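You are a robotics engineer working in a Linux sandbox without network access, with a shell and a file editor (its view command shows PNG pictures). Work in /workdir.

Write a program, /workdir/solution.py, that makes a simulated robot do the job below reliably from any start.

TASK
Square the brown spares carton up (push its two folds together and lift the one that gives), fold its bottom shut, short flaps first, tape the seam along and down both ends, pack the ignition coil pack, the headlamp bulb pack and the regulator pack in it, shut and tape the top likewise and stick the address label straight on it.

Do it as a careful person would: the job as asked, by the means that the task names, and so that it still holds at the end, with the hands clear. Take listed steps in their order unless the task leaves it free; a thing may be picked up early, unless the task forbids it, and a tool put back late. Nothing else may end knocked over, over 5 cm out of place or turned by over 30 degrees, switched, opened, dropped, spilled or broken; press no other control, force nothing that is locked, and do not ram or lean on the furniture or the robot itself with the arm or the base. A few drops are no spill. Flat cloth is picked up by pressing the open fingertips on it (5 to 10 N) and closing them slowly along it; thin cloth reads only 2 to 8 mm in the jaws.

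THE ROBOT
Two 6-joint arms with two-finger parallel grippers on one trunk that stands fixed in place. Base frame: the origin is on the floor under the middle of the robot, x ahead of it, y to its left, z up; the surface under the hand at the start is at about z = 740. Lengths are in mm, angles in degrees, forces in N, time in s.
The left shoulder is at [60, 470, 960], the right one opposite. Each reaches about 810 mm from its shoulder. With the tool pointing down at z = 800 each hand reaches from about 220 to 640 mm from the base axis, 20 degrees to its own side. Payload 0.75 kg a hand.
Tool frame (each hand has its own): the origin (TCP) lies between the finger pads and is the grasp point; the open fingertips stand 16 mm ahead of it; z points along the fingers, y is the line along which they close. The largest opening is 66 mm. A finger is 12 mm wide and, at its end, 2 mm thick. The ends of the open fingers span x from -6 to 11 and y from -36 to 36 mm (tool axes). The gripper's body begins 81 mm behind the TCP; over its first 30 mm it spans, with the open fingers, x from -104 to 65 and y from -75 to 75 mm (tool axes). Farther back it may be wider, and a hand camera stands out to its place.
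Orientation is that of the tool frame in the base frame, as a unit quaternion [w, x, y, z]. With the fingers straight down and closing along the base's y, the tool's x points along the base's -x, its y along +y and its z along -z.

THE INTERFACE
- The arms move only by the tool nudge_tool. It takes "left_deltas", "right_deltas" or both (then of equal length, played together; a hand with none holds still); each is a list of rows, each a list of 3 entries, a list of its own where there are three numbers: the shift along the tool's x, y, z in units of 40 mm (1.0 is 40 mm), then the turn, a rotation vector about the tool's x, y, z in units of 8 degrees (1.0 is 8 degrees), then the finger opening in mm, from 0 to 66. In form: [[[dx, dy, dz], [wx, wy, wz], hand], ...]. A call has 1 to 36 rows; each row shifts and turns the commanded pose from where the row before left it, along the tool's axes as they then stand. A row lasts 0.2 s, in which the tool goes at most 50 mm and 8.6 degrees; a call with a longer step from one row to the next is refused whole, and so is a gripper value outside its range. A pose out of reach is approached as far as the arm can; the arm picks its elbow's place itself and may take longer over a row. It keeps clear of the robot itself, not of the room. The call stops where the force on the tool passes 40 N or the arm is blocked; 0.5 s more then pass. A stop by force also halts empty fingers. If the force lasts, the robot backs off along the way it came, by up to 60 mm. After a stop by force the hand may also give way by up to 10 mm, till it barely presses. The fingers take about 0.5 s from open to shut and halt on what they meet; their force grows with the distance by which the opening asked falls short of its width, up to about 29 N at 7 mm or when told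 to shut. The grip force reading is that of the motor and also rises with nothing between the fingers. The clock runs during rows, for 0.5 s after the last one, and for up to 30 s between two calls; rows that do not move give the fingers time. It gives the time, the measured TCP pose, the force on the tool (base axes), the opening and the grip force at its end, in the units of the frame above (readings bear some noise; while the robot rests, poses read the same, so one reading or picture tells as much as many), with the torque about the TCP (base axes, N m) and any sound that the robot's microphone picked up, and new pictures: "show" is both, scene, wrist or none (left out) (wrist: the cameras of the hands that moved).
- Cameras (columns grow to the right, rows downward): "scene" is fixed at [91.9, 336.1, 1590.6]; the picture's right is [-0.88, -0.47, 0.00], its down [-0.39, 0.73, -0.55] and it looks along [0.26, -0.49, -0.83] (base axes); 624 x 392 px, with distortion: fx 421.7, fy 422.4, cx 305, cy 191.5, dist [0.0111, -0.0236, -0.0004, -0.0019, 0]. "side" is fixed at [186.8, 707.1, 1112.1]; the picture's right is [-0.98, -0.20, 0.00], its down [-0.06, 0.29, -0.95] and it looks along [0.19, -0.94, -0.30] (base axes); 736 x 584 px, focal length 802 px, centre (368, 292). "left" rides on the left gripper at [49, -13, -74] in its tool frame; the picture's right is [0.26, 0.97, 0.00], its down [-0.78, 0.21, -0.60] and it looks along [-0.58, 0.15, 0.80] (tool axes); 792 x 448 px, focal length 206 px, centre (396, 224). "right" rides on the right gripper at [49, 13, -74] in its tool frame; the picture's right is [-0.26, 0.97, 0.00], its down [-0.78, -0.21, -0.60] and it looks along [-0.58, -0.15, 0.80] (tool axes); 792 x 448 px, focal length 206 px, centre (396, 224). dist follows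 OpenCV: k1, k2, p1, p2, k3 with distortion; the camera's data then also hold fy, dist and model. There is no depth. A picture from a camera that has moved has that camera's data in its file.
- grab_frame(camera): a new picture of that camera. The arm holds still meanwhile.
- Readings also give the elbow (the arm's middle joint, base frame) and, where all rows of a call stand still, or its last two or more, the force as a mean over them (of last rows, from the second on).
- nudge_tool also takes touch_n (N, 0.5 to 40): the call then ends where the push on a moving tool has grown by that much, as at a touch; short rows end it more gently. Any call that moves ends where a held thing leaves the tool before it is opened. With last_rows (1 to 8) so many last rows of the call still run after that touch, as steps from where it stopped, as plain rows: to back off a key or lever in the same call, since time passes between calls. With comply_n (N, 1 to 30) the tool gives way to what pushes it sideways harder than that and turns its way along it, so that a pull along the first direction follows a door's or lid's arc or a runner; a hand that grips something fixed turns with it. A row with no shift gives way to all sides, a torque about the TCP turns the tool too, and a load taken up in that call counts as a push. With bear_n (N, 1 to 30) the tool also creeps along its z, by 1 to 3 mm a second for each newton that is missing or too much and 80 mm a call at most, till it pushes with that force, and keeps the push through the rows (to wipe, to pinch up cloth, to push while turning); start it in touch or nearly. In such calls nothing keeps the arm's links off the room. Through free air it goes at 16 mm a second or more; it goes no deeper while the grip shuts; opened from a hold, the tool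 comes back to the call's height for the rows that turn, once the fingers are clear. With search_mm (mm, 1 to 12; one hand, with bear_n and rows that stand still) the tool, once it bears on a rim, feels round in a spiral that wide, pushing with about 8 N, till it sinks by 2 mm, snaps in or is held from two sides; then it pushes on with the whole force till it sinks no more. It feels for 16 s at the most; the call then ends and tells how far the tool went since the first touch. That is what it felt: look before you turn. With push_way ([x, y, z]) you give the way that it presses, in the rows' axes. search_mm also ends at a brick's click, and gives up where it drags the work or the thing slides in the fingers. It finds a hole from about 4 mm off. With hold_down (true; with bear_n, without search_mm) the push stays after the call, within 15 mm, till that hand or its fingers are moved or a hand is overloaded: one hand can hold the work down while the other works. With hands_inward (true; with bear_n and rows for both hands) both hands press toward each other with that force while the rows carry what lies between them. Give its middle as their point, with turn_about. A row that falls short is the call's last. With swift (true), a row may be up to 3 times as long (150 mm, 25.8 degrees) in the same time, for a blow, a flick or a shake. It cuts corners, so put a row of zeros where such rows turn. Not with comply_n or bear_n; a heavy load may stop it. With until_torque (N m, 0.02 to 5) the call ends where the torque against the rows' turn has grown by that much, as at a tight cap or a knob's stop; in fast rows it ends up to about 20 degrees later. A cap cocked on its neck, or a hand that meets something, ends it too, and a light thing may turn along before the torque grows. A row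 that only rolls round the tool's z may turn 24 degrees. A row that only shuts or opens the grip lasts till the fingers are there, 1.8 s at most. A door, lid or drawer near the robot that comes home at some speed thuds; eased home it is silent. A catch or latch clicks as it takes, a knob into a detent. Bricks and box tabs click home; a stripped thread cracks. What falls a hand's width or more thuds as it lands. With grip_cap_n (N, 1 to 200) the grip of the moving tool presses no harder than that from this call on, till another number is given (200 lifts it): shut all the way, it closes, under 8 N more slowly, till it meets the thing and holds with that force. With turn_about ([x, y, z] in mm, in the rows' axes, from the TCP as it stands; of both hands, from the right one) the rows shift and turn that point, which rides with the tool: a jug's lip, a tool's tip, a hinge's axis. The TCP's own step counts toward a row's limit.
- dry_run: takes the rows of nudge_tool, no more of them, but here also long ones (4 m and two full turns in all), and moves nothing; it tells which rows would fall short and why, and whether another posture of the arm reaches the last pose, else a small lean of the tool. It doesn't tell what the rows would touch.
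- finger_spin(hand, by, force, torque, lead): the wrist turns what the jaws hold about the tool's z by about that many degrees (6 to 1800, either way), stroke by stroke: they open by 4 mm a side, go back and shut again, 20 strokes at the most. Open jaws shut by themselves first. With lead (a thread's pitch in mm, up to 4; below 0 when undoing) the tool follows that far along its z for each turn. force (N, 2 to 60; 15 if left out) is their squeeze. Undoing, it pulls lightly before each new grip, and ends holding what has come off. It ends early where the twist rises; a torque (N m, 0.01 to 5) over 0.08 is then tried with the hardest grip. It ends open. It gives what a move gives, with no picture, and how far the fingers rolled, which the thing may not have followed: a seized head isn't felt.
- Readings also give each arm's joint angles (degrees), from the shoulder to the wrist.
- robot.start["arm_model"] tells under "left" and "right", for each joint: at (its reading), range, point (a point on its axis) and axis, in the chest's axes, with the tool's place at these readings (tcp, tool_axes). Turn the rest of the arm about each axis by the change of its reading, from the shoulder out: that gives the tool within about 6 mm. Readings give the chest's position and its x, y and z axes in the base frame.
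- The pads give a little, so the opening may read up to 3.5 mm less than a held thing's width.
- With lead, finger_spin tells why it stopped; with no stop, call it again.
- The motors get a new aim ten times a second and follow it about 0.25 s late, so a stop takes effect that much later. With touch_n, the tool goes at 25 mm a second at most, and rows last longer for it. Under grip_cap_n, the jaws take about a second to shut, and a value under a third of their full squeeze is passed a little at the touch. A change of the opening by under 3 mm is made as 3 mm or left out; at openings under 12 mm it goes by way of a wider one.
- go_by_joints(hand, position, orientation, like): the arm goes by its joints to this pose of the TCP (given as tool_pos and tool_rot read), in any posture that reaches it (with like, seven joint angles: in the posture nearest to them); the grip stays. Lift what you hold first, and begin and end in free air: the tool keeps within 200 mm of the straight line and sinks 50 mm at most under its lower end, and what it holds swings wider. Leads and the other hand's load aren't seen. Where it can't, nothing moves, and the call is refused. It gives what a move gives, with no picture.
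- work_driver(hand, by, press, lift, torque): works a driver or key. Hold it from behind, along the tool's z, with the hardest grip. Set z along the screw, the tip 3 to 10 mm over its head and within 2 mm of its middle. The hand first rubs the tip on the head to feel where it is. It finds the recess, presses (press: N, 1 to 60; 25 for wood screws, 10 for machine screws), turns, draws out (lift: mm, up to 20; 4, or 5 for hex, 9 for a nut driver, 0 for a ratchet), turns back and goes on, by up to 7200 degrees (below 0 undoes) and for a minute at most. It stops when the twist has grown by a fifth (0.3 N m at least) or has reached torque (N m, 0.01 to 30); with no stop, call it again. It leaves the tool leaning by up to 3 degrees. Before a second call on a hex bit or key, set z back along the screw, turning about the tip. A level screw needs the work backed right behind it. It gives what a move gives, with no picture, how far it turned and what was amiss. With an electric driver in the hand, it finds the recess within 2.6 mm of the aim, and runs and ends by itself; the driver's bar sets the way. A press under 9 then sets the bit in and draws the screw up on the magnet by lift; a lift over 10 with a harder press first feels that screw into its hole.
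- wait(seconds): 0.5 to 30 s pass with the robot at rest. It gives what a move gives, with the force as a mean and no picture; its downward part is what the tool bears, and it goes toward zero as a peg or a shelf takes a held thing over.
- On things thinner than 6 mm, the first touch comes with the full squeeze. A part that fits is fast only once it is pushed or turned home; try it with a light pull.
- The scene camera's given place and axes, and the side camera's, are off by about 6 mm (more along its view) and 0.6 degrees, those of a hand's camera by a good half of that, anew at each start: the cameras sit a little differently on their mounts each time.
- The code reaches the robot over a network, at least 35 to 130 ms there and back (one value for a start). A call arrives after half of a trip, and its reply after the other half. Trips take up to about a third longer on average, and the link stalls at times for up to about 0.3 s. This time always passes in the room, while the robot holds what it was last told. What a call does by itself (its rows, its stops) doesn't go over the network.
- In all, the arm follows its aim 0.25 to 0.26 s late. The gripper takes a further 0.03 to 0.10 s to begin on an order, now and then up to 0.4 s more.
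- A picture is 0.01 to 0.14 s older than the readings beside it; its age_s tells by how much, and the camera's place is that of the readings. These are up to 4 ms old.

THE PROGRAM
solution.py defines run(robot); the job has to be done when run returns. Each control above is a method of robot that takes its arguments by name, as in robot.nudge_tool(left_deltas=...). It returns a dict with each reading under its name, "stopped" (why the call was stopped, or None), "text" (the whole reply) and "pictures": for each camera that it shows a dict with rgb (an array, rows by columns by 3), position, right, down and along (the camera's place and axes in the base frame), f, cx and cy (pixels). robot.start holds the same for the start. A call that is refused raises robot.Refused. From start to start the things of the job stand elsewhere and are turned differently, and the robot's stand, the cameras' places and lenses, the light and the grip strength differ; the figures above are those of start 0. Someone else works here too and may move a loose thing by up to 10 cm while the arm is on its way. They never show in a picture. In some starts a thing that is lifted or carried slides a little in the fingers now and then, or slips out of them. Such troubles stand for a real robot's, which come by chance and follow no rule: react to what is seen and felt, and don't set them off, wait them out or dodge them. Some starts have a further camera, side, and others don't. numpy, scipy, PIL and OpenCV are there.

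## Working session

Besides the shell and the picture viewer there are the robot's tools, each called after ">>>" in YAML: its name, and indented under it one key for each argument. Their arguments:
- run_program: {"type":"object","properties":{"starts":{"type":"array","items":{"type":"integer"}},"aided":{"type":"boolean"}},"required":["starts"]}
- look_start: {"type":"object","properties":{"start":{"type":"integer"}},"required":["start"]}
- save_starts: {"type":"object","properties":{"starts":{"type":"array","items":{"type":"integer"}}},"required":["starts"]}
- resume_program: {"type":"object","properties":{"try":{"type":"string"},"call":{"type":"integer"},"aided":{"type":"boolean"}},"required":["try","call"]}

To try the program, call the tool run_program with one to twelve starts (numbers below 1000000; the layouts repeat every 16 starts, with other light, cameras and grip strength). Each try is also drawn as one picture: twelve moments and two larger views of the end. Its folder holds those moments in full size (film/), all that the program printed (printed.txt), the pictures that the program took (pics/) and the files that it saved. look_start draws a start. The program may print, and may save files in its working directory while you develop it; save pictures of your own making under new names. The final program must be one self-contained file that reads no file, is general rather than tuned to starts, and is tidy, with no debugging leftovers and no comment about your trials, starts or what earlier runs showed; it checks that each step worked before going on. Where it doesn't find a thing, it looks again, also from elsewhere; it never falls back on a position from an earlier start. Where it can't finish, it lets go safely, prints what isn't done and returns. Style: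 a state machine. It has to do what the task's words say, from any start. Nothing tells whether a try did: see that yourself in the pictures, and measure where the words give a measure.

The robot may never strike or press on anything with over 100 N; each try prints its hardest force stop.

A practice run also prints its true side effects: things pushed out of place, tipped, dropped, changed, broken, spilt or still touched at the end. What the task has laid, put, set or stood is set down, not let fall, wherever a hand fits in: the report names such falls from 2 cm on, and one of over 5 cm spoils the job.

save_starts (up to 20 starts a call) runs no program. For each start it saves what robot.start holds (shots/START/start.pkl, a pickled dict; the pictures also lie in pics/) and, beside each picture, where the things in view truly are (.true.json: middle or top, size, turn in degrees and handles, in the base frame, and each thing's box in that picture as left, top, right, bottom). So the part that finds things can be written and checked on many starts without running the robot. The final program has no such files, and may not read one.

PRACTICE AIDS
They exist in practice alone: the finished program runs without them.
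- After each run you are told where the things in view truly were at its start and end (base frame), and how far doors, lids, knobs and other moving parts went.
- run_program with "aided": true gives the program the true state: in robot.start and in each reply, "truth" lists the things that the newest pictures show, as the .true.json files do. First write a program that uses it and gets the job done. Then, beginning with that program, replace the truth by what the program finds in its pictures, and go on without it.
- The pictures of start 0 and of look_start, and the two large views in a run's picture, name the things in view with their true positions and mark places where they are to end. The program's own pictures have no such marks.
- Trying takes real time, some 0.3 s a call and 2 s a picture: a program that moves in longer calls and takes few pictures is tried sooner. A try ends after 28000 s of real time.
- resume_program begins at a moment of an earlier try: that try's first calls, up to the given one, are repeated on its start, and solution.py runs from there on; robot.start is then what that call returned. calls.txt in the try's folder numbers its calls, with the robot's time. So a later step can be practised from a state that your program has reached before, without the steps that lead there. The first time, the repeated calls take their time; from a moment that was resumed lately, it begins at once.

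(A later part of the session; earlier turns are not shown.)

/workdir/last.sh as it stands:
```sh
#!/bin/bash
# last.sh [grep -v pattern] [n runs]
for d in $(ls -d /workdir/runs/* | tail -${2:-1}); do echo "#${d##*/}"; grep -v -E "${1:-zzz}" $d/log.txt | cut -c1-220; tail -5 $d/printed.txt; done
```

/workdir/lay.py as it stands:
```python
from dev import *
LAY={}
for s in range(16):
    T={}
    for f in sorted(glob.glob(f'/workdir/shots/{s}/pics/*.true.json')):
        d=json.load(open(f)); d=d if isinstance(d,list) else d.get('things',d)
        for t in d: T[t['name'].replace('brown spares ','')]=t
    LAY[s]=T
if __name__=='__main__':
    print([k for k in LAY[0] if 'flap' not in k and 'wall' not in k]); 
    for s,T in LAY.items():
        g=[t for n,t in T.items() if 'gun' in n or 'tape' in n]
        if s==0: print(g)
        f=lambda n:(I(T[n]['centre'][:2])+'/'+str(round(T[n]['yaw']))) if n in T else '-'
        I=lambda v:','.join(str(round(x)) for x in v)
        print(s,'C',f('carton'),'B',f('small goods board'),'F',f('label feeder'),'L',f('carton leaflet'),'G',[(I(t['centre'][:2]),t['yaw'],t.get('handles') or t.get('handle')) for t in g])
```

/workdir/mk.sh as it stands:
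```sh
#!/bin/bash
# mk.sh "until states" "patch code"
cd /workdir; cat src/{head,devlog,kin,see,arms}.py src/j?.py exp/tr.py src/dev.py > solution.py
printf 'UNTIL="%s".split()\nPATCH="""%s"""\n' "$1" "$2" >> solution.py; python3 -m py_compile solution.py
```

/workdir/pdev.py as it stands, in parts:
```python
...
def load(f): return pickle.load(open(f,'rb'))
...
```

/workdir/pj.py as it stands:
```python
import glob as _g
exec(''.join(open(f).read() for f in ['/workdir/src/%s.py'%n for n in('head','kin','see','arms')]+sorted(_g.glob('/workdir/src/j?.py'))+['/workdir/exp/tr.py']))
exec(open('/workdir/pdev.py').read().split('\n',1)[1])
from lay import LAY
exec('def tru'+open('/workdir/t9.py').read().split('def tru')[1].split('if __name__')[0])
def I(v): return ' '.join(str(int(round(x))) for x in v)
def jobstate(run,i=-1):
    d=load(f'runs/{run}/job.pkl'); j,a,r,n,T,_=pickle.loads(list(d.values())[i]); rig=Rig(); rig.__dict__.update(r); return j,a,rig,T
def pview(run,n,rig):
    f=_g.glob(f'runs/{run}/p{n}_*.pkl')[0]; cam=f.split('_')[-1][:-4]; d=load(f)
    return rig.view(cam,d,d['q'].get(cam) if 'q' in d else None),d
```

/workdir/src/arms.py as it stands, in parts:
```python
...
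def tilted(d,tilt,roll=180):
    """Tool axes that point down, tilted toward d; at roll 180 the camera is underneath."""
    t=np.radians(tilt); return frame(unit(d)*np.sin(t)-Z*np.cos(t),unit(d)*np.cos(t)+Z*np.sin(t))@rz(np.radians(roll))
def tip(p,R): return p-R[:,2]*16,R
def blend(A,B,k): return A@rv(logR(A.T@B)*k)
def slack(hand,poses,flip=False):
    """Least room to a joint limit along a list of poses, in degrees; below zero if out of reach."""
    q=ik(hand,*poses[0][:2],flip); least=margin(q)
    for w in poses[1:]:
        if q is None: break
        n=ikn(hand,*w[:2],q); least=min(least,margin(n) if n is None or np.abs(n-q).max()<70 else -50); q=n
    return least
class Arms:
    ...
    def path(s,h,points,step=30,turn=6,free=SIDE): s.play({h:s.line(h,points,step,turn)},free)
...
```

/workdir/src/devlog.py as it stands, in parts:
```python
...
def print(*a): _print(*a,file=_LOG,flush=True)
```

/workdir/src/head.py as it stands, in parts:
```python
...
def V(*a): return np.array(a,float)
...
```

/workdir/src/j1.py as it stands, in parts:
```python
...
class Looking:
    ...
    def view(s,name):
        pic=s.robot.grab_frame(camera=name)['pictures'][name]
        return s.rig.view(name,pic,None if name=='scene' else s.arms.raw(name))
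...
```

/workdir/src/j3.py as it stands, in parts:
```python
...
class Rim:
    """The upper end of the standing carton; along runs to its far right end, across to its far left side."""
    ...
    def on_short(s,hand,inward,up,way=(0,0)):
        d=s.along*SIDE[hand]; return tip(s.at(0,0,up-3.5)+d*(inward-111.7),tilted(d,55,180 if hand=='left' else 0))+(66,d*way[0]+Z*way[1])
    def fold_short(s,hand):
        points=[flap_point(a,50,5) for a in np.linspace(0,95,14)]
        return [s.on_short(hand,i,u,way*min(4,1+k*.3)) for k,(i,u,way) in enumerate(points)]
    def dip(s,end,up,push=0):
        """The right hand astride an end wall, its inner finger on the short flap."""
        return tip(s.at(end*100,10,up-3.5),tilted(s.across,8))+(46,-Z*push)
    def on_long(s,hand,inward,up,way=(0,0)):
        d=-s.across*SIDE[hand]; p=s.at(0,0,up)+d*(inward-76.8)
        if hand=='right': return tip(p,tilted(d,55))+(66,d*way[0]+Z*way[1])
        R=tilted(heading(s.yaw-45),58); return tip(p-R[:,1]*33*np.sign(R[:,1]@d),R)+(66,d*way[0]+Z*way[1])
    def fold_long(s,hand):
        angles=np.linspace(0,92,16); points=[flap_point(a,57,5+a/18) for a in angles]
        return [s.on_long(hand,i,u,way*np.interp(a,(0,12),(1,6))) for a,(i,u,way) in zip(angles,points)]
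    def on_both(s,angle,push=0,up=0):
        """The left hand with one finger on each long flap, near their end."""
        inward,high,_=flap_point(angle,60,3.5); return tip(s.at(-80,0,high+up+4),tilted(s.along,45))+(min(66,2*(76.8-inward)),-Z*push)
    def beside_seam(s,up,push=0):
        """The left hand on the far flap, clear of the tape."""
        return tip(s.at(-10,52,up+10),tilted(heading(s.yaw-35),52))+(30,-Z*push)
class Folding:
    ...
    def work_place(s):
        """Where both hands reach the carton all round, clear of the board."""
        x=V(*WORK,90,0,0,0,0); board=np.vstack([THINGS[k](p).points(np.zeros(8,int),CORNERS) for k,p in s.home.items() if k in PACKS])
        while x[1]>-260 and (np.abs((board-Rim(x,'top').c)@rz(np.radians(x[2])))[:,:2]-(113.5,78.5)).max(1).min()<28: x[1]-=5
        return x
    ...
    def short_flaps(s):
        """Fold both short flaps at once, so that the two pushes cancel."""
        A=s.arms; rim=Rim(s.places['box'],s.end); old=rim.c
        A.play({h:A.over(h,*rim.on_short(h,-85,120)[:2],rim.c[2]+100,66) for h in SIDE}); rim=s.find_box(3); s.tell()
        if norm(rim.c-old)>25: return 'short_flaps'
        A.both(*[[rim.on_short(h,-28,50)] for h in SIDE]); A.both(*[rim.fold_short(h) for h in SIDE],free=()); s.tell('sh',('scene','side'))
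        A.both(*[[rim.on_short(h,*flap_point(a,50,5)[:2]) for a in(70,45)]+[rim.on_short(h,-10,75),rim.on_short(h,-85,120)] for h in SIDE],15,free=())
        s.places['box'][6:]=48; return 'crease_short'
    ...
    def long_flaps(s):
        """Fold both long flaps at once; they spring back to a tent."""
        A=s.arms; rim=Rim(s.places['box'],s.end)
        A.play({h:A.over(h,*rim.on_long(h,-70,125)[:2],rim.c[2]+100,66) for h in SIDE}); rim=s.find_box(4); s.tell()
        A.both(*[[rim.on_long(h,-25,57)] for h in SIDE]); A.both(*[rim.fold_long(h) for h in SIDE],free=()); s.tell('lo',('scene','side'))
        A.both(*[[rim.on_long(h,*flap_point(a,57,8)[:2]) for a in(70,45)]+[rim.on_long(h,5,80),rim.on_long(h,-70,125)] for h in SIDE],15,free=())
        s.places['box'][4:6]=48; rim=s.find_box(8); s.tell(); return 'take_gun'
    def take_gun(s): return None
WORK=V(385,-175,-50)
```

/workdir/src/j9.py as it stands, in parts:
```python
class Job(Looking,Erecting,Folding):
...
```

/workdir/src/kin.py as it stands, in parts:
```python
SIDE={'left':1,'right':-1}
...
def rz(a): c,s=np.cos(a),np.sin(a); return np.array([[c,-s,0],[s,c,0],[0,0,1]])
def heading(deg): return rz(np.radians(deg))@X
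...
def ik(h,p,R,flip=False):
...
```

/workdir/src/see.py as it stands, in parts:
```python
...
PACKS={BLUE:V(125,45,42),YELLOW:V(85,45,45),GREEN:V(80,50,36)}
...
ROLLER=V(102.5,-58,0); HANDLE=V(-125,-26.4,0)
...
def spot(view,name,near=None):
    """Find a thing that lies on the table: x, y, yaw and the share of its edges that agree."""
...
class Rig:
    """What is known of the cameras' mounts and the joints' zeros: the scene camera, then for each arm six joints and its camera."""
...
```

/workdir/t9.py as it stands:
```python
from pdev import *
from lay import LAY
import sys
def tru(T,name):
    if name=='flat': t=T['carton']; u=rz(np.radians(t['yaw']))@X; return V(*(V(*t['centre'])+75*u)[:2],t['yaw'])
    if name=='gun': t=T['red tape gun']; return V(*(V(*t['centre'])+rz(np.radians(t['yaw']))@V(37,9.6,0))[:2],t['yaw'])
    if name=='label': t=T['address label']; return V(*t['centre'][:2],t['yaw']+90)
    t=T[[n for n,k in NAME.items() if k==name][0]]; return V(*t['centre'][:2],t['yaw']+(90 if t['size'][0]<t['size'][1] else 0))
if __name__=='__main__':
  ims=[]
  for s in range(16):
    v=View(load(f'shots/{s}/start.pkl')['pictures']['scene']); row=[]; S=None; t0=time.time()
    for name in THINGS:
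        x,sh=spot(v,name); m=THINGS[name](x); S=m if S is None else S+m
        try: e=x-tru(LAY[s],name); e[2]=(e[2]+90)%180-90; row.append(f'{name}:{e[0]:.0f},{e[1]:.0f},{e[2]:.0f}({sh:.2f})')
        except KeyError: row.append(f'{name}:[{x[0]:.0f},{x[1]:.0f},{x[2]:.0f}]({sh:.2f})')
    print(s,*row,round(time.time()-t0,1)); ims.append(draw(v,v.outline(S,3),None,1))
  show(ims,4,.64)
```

```bash
cd /workdir; cat > o3.py <<'E'
from pj import *
def gunat(phi,roller,t,lean):
    l=np.radians(lean); a=-(Z*np.cos(l)+t*np.sin(l)); b=-t*np.cos(l)+Z*np.sin(l); G=np.column_stack([a,b,np.cross(a,b)])
    return tip(roller+G@(V(-80,-26.4,0)-ROLLER),G@tilted(X,phi,0))
def dense(P): return [(a[0]+(b[0]-a[0])*k,blend(a[1],b[1],k)) for a,b in zip(P,P[1:]) for k in(0,.25,.5,.75)]+[P[-1]]
def sl(h,P,flip=False):
    P=dense(P); m=slack(h,P,flip); Q=[ik(h,*w[:2]) for w in P]
    return f"{m:.0f}"+('' if m==-99 else f"({min(q[4] for q in Q):.0f})")
for x in((385,-175,-50),(375,-205,-50),(375,-165,-45),(385,-175,-60),(375,-165,-35)):
  for end in HEIGHT:
    r=Rim(x,end); G=lambda al,up,lean:gunat(67,r.at(al,0,up),-r.along,lean)
    print(x,end[0],'g1',sl('right',[G(160,-50,5),G(125,-50,-3),G(125,20,0),G(100,25,10),G(0,14,15)]),'g2',sl('right',[G(0,14,15),G(-100,14,25),G(-125,14,35),G(-125,-20,42),G(-125,-50,42),G(-125,-50,25),G(-160,0,25)]),end=' ')
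    d=-r.along; print('sr',*[f'{T}/{ro}:'+sl('right',[tip(r.at(al,0,up),tilted(d,T,ro)) for al,up in((170,110),(135,50),(62,0))]) for T in(35,45) for ro in(0,)],end=' ')
    print('lr',*[f'{T}:'+sl('right',[tip(r.at(0,ac,up),tilted(r.across,T)) for ac,up in((-125,110),(-100,57),(-20,8))]) for T in(25,35)],end=' ')
    def L(az,T,ac,up): R=tilted(heading(x[2]-az),T); return tip(r.at(0,ac,up)-R[:,1]*33*np.sign(R[:,1]@-r.across),R)
    print('ll',*[f'{az}/{T}:'+sl('left',[L(az,T,ac,up) for ac,up in((110,105),(100,57),(82,57),(20,8))]) for az,T in((30,55),(35,58),(40,62))])
for s in range(16):
    j=jobstate('063_start1',1)[0] if 0 else None
E
python3 o3.py; grep -h -o "red tape gun[^;]*" runs/*/printed.txt | sort -u | head; python3 - <<'E'
import sys; sys.path.insert(0,'/workdir')
from pj import *
for s in range(16):
    v=Rig().view('scene',load(f'shots/{s}/start.pkl')['pictures']['scene']); x,sh=spot(v,'gun'); G=rz(np.radians(x[2])); p=V(x[0],x[1],769)+G@V(-80,-26.4,0)
    Q=[ik('right',*tip(p+d,G@tilted(X,15,0))) for d in(Z*90,O,G[:,0]*65+Z*160)]; print(s,I(x),round(sh,1),*[I(q)+' |' for q in Q])
E
```

```text
(385, -175, -50) b g1 45(66) g2 22(80) sr 35/0:13(84) 45/0:9(89) lr 25:51(37) 35:43(23) ll 30/55:18(35) 35/58:14(38) 40/62:-99
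(385, -175, -50) t g1 59(52) g2 32(66) sr 35/0:25(75) 45/0:19(81) lr 25:42(23) 35:34(7) ll 30/55:13(29) 35/58:11(33) 40/62:8(38)
(375, -205, -50) b g1 45(65) g2 25(78) sr 35/0:14(84) 45/0:9(90) lr 25:47(36) 35:39(22) ll 30/55:-99 35/58:-99 40/62:-99
(375, -205, -50) t g1 60(52) g2 35(65) sr 35/0:25(75) 45/0:19(81) lr 25:37(21) 35:29(5) ll 30/55:7(31) 35/58:5(34) 40/62:1(39)
(375, -165, -45) b g1 44(67) g2 26(78) sr 35/0:9(87) 45/0:4(92) lr 25:51(37) 35:43(22) ll 30/55:25(26) 35/58:24(29) 40/62:22(33)
(375, -165, -45) t g1 58(53) g2 35(65) sr 35/0:22(77) 45/0:16(84) lr 25:42(23) 35:34(7) ll 30/55:19(20) 35/58:17(25) 40/62:15(30)
(385, -175, -60) b g1 41(64) g2 -99 sr 35/0:23(77) 45/0:20(81) lr 25:53(39) 35:45(26) ll 30/55:-99 35/58:-99 40/62:-99
(385, -175, -60) t g1 54(50) g2 19(72) sr 35/0:34(68) 45/0:29(73) lr 25:44(25) 35:36(13) ll 30/55:-99 35/58:-99 40/62:-99
(375, -165, -35) b g1 39(70) g2 35(75) sr 35/0:-99 45/0:-99 lr 25:52(39) 35:45(25) ll 30/55:29(17) 35/58:28(17) 40/62:27(20)
(375, -165, -35) t g1 54(57) g2 44(61) sr 35/0:8(85) 45/0:-99 lr 25:43(25) 35:36(12) ll 30/55:22(9) 35/58:21(12) 40/62:20(18)
red tape gun', 'centre': [417.0, -550.0, 769.0], 'size': [307.0, 125.0, 58.0], 'yaw': 10.0, 'tilt': 0, 'foot_top_z': [740.0, 798.0], 'handles': [[328.0, -583.0, 769.0]]}, {'name': 'small goods board', 'centre': [332.0, 130.0, 744.0], 'size': [200.0, 170.0, 9.0], 'yaw': -90.0, 'tilt': 0, 'foot_top_z': [740.0, 749.0]}, {'name': 'brown spares carton right bottom flap', 'centre': [302.0, -335.0, 744.0], 'handles': [[272.0, -311.0, 744.0]], 'moves': 'turns', 'axis': [0.0, 1.0, -0.03], 'pivot': [340.0, -335.0, 744.0], 'now': -0.0, 'shut_open': [90.0, 0.0]}, {'name': 'brown spares carton right wall', 'centre': [387.0, -335.0, 744.0], 'moves': 'turns', 'axis': [-1.0, 0.0,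 0.0], 'pivot': [387.0, -260.0, 743.0], 'now': 2.0, 'shut_open': [90.0, 0.0]}, {'name': 'label feeder', 'centre': [532.0, 120.0, 777.0], 'size': [120.0, 118.0, 75.0], 'yaw': -90.0, 'tilt': 0, 'foot_top_z': [740.0, 815.0]}, {'name': 'brown spares carton back bottom flap', 'centre': [298.0, -300.0, 751.0], 'handles': [[268.0, -336.0, 751.0]], 'moves': 'turns', 'axis': [0.0, -1.0, 0.0], 'pivot': [336.0, -300.0, 751.0], 'now': 0.0, 'shut_open': [90.0, 0.0]}, {'name': 'brown spares carton back wall', 'centre': [387.0, -300.0, 751.0], 'moves': 'turns', 'axis': [-1.0, 0.0, 0.0], 'pivot': [387.0, -410.0, 749.0], 'now': 178.0, 'shut_open': [90.0, 0.0]}, {'name': 'brown spares carton back top flap', 'centre': [476.0, -300.0, 751.0], 'handles': [[506.0, -300.0, 751.0]], 'moves': 'turns', 'axis': [0.0, 1.0, 0.0], 'pivot': [438.0, -300.0, 751.0], 'now': 0.0, 'shut_open': [90.0, 0.0]}, {'name': 'brown spares carton left wall', 'centre': [387.0, -115.0, 748.0], 'moves': 'turns', 'axis': [-1.0, 0.0, 0.0], 'pivot': [387.0, -190.0, 749.0], 'now': 2.0, 'shut_open': [90.0, 0.0]}, {'name': 'brown spares carton left bottom flap', 'centre': [302.0, -115.0, 748.0], 'handles': [[272.0, -139.0, 749.0]], 'moves': 'turns', 'axis': [0.0, -1.0, 0.03], 'pivot': [340.0, -115.0, 748.0], 'now': 0.0, 'shut_open': [90.0, 0.0]}], 'pictures': {}}
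red tape gun:[347.0, -329.0, 934.0] yaw 84.0 tilt 96 [307.0, 125.0, 58.0]
red tape gun:[353.0, -322.0, 912.0] yaw 80.0 tilt 94 [307.0, 125.0, 58.0]
red tape gun:[371.0, -298.0, 926.0] yaw 70.0 tilt 91 [307.0, 125.0, 58.0]
red tape gun:[379.0, -284.0, 911.0] yaw 70.0 tilt 92 [307.0, 125.0, 58.0]
red tape gun:[393.0, -522.0, 883.0] yaw 13.0 tilt 13 [307.0, 125.0, 58.0]
red tape gun:[401.0, -549.0, 816.0] yaw 12.0 tilt 20 [307.0, 125.0, 58.0]
red tape gun:[403.0, -536.0, 818.0] yaw 12.0 tilt 21 [307.0, 125.0, 58.0]
red tape gun:[403.0, -536.0, 819.0] yaw 12.0 tilt 21 [307.0, 125.0, 58.0]
red tape gun:[404.0, -236.0, 915.0] yaw 78.0 tilt 94 [307.0, 125.0, 58.0]
0 447 -495 10 0.9 -16 -4 134 11 36 146 | -16 12 139 23 17 132 | -11 -1 115 7 52 155 |
1 531 -483 20 0.7 -14 12 114 12 43 138 | -14 24 118 18 28 131 | -9 15 94 9 58 147 |
2 485 -481 15 0.9 -13 3 126 12 38 143 | -13 17 130 20 21 133 | -9 6 107 7 54 153 |
3 473 -551 7 0.7 -24 3 126 12 38 141 | -24 17 130 21 21 131 | -18 5 107 8 54 151 |
4 466 -451 14 0.9 -8 -1 131 10 36 150 | -8 14 135 19 17 140 | -4 2 112 6 52 159 |
5 507 -462 19 0.7 -11 7 121 12 40 142 | -11 20 125 19 24 134 | -6 10 101 8 56 151 |
6 479 -497 32 1.0 -21 8 119 17 45 116 | -21 21 123 25 29 107 | -13 8 103 12 58 130 |
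7 496 -409 32 0.5 -6 7 120 14 41 133 | -6 20 124 21 25 124 | 0 10 101 9 56 144 |
8 466 -521 16 0.8 -22 2 127 14 40 132 | -22 17 131 24 22 121 | -16 4 109 9 54 144 |
9 489 -539 5 0.8 -20 4 125 10 38 148 | -20 18 129 18 21 139 | -16 7 105 7 54 156 |
10 519 -556 12 0.8 -23 11 115 12 42 137 | -23 23 118 19 27 130 | -18 14 95 9 58 147 |
11 440 -583 18 0.8 -35 4 125 17 43 116 | -35 18 129 27 27 104 | -26 4 109 12 57 130 |
12 517 -619 -19 0.8 -22 9 118 1 38 177 | -22 21 122 2 22 176 | -22 13 96 1 55 178 |
13 480 -530 2 0.9 -18 2 128 8 37 155 | -18 16 132 16 18 146 | -14 5 108 5 53 161 |
14 480 -417 -29 0.1 19 2 127 -17 42 -120 | 19 17 131 -27 25 -108 | 11 3 110 -12 56 -134 |
15 485 -452 -9 0.8 3 0 130 -5 35 -164 | 3 15 135 -11 16 -158 | 1 3 110 -3 52 -168 |
```

```bash
cd /workdir; python3 - <<'E'
s=open('src/j3.py').read()
s=s.replace("tilted(d,55,180 if hand=='left' else 0))","tilted(d,*((55,180) if hand=='left' else (38,0))))")
s=s.replace("return tip(p,tilted(d,55))","return tip(p,tilted(d,28))").replace("R=tilted(heading(s.yaw-45),58)","R=tilted(heading(s.yaw-32),56)")
s=s.replace("WORK=V(385,-175,-50)","WORK=V(375,-165,-45)").replace("<28: x[1]-=5","<26: x[:2]-=(2,5)")
s=s.replace("rim.on_short(h,-85,120)","rim.on_short(h,-50,115)").replace("rim.on_long(h,-70,125)","rim.on_long(h,-35,115)").replace("rim.c[2]+100,66)","rim.c[2]+92,66)")
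open('src/j3.py','w').write(s)
E
cat > o3.py <<'E'
from pj import *
def dense(P): return [(a[0]+(b[0]-a[0])*k,blend(a[1],b[1],k)) for a,b in zip(P,P[1:]) for k in(0,.25,.5,.75)]+[P[-1]]
def ops(x,end):
    r=Rim(x,end); o={}; sl=lambda h,P:slack(h,dense(P))
    for h in SIDE:
        o['s'+h[0]]=sl(h,[r.on_short(h,-50,115)]+r.fold_short(h)); o['l'+h[0]]=sl(h,[r.on_long(h,-35,115)]+r.fold_long(h))
    o['dip']=min(sl('right',[r.dip(e,90),r.dip(e,-33)]) for e in(1,-1)); o['tent']=sl('left',[r.on_both(50,0,50),r.on_both(50),r.on_both(90)]); o['hold']=sl('left',[r.beside_seam(60),r.beside_seam(0)])
    return o
j=Job.__new__(Job); W=set()
for s in range(16):
    j.home={k:tru(LAY[s],k) for k in PACKS}; W.add(tuple(j.work_place()[:3]))
for x in list(W)+[(385,-175,-50),(385,-175,-40)]: print(I(x),*[f'{k}:{a:.0f}/{b:.0f}' for (k,a),b in zip(ops(x,'bottom').items(),ops(x,'top').values())])
E
python3 o3.py; ./mk.sh
```

```text
355 -215 -45 sl:27/20 ll:16/11 sr:11/22 lr:44/34 dip:50/49 tent:28/23 hold:22/16
375 -165 -45 sl:35/28 ll:25/18 sr:9/21 lr:52/43 dip:47/43 tent:37/31 hold:29/23
385 -175 -50 sl:34/27 ll:14/12 sr:13/24 lr:52/43 dip:47/42 tent:36/30 hold:23/17
385 -175 -40 sl:31/24 ll:24/17 sr:-99/12 lr:53/44 dip:46/41 tent:33/27 hold:28/22
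```

>>> run_program:
  starts: [10]
  aided: true

```text
start 10: the program ran to its end; ended at 148 s after 76 calls; force stops 0; side effects: none; picture: runs/064_start10/film.png
truly, at the start (base frame, mm): brown spares carton middle [472.0, -208.0, 742.0], turned -94.0 degrees; ignition coil pack middle [372.0, 110.0, 770.0], turned -75.0 degrees; brown spares carton inside top [428.0, -205.0, 818.0], turned -94.0 degrees; headlamp bulb pack middle [356.0, -6.0, 771.0], turned -75.0 degrees; regulator pack middle [443.0, 17.0, 767.0], turned -75.0 degrees; address label middle [567.0, 110.0, 815.0], turned -80.0 degrees; brown spares carton back bottom flap middle [374.0, -352.0, 751.0], turned to 0.0 degrees (shut 90.0, open 0.0); small goods board middle [389.0, 44.0, 744.0], turned -75.0 degrees; brown spares carton front bottom flap middle [384.0, -202.0, 742.0], turned to 0.0 degrees (shut 90.0, open 0.0); brown spares carton back wall middle [463.0, -358.0, 751.0], turned to 178.0 degrees (shut 90.0, open 0.0); brown spares carton left bottom flap middle [390.0, -168.0, 748.0], turned to 0.0 degrees (shut 90.0, open 0.0); brown spares carton left wall middle [475.0, -173.0, 748.0], turned to 2.0 degrees (shut 90.0, open 0.0); brown spares carton back top flap middle [551.0, -364.0, 751.0], turned to 0.0 degrees (shut 90.0, open 0.0); brown spares carton front top flap middle [561.0, -214.0, 742.0], turned to 0.0 degrees (shut 90.0, open 0.0); brown spares carton left top flap middle [559.0, -179.0, 748.0], turned to 0.0 degrees (shut 90.0, open 0.0); label feeder middle [593.0, 115.0, 777.0], turned -80.0 degrees
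truly, at the end (base frame, mm): brown spares carton middle [374.0, -203.0, 742.0], turned -92.0 degrees; ignition coil pack middle [372.0, 110.0, 770.0], turned -75.0 degrees; brown spares carton inside top [329.0, -201.0, 818.0], turned -92.0 degrees; headlamp bulb pack middle [354.0, -3.0, 771.0], turned -76.0 degrees; regulator pack middle [443.0, 17.0, 767.0], turned -75.0 degrees; address label middle [567.0, 110.0, 815.0], turned -80.0 degrees; brown spares carton left bottom flap middle [290.0, -164.0, 748.0], turned to 0.0 degrees (shut 90.0, open 0.0); brown spares carton front bottom flap middle [285.0, -199.0, 742.0], turned to 0.0 degrees (shut 90.0, open 0.0); brown spares carton back bottom flap middle [278.0, -349.0, 751.0], turned to 0.0 degrees (shut 90.0, open 0.0); brown spares carton left wall middle [375.0, -168.0, 748.0], turned to 2.0 degrees (shut 90.0, open 0.0); brown spares carton back wall middle [367.0, -353.0, 751.0], turned to 178.0 degrees (shut 90.0, open 0.0); brown spares carton left top flap middle [460.0, -172.0, 748.0], turned to 0.0 degrees (shut 90.0, open 0.0); brown spares carton front top flap middle [462.0, -207.0, 742.0], turned to 0.0 degrees (shut 90.0, open 0.0); small goods board middle [389.0, 45.0, 744.0], turned -75.0 degrees; brown spares carton back top flap middle [456.0, -357.0, 751.0], turned to 0.0 degrees (shut 90.0, open 0.0); label feeder middle [593.0, 115.0, 777.0], turned -80.0 degrees
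truly, parts that move: brown spares carton back bottom flap turns from 90 (shut) to 0 (open) degrees: 0 at the start, 0 to 0 on the way, 0 at the end; brown spares carton front bottom flap turns from 90 (shut) to 0 (open) degrees: 0 at the start, 0 to 0 on the way, 0 at the end; brown spares carton back wall turns from 90 (shut) to 0 (open) degrees: 178 at the start, 178 to 178 on the way, 178 at the end; brown spares carton left bottom flap turns from 90 (shut) to 0 (open) degrees: 0 at the start, 0 to 0 on the way, 0 at the end; brown spares carton left wall turns from 90 (shut) to 0 (open) degrees: 2 at the start, 2 to 2 on the way, 2 at the end; brown spares carton back top flap turns from 90 (shut) to 0 (open) degrees: 0 at the start, 0 to 0 on the way, 0 at the end; brown spares carton front top flap turns from 90 (shut) to 0 (open) degrees: 0 at the start, 0 to 0 on the way, 0 at the end; brown spares carton left top flap turns from 90 (shut) to 0 (open) degrees: 0 at the start, 0 to 0 on the way, 0 at the end
```

```bash
cd /workdir; ./last.sh
```

```text
#064_start10
== survey call 0 t=0 real=0
   cal flat:469 -288 -94 gun:525 -556 11 label:569 107 10 1:375 107 15 2:358 -9 -76 3:445 14 -75 | 83 77 60 87 66 71 47 82 51 93 61 | q -1 0 0 3 -2 -1 , 2 0 0 -6 0 -1
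== draw_near call 16 t=38 real=45
   fit 22 [467.9, -287.2, -94.7] [0.3, 0.2, 0.1] 0.68
   T  c 384 -285 746 l -95/0 hz 0.00 th 2 B 0/0/0/- T 0/0/0/- | l e 2 0 0 f -1 1 0 g66 r e 0 2 0 f 1 -1 0 g66
== square call 25 t=69 real=71
   fit 30 [385.8, -289.0, -94.7] [0.3, 0.2, 0.1] 0.53
   fit 30 [385.8, -289.0, -94.7] [0.3, 0.2, 0.1] 0.52
== draw_near call 27 t=72 real=77
   fit 34 [387.4, -287.7, -94.2] [0.4, 0.2, 0.1] 0.63
   T  c 370 -286 746 l -92/0 hz 0.00 th 2 B 0/0/0/- T 0/0/0/- | l e -2 2 -4 f -1 2 1 g66 r e 1 0 -2 f -1 0 3 g66
== square call 37 t=87 real=90
   fit 42 [372.6, -290.7, -91.8] [0.4, 0.2, 0.1] 0.5
   fit 42 [372.6, -290.7, -91.8] [0.4, 0.2, 0.1] 0.5
slide 0 30
   T  c 370 -286 746 l -92/0 hz 0.00 th 2 B 0/0/0/- T 0/0/0/- | l e 1 -3 8 f 0 0 -9 g0 r e -1 0 -2 f -1 -1 -1 g66
   T  c 371 -278 746 l -92/0 hz -0.00 th 2 B 0/0/0/- T 0/0/0/- | l e -12 -12 3 f 1 -3 0 g0 r e -1 9 1 f -2 -1 1 g66
gave 14 26.867269880123786
   T  c 371 -278 746 l -92/0 hz -0.00 th 2 B 0/0/0/- T 0/0/0/- | l e -19 -19 2 f -2 0 5 g0 r e -4 19 1 f 0 0 3 g66
   T  c 371 -278 746 l -92/0 hz -0.00 th 2 B 0/0/0/- T 0/0/0/- | l e -12 -12 2 f -1 4 5 g0 r e -2 10 0 f -1 0 1 g66
   T  c 371 -278 746 l -92/0 hz -0.00 th 2 B 0/0/0/- T 0/0/0/- | l e -8 -8 2 f -1 4 5 g0 r e -2 5 -3 f -2 0 5 g66
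   T  c 371 -278 746 l -92/0 hz -0.00 th 2 B 0/0/0/- T 0/0/0/- | l e -4 -1 -2 f 0 2 1 g66 r e -2 1 -8 f -2 -1 4 g66
   T  c 371 -278 746 l -92/0 hz -0.00 th 2 B 0/0/0/- T 0/0/0/- | l e -4 0 -2 f 0 1 1 g66 r e -4 -3 -11 f 0 1 2 g66
   T  c 371 -278 746 l -92/0 hz -0.00 th 2 B 0/0/0/- T 0/0/0/- | l e -4 1 -2 f 0 1 0 g66 r e 1 -1 1 f 1 2 0 g66
== upend call 61 t=128 real=125
   fit 66 [375.1, -207.3, -92.7, 83.7] [0.2, 0.4, 0.2, 0.3] 0.27
   fit 66 [375.1, -207.4, -92.7, 83.7] [0.2, 0.4, 0.2, 0.3] 0.27
   fit 70 [374.9, -210.3, -93.0, 92.5] [0.3, 0.5, 0.2, 0.3] 0.12
   fit 70 [400.9, -210.7, -93.9, 92.3] [0.4, 0.5, 0.3, 0.3] 0.12
   fit 74 [378.3, -209.1, -88.5, 84.7] [0.7, 0.5, 0.5, 0.4] 0.08
   fit 74 [374.3, -208.7, -91.3, 83.0] [0.5, 0.4, 0.4, 0.5] 0.12
 635, in step
    s.state=getattr(s,s.state)()
            ~~~~~~~~~~~~~~~~~~^^
  File "solution.py", line 545, in upend
    A.play({h:A.over(h,p-R[:,2]*120+Z*110,R,930,66)}); seen=s.find_tube()
                                                            ~~~~~~~~~~~^^
  File "solution.py", line 540, in find_tube
    x=s.places['tube']; s.places['tube']=x=s.locate('carton',lying,x,(8,8,5,8),('scene',*SIDE),V(x[0],x[1],820),930); return x
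                                           ~~~~~~~~^^^^^^^^^^^^^^^^^^^^^^^^^^^^^^^^^^^^^^^^^^^^^^^^^^^^^^^^^^^^^^^^^
  File "solution.py", line 447, in locate
    raise Trouble(f'the {what} is not to be seen')
<run_path>.Trouble: the carton is not to be seen

   T end c 371 -278 746 l -92/0 hz -0.00 th 2 B 0/0/0/- T 0/0/0/- | l e -3 -1 0 f 1 0 -1 g66 r e 2 0 -1 f -2 0 1 g66
== end call 76 t=146 real=149
```

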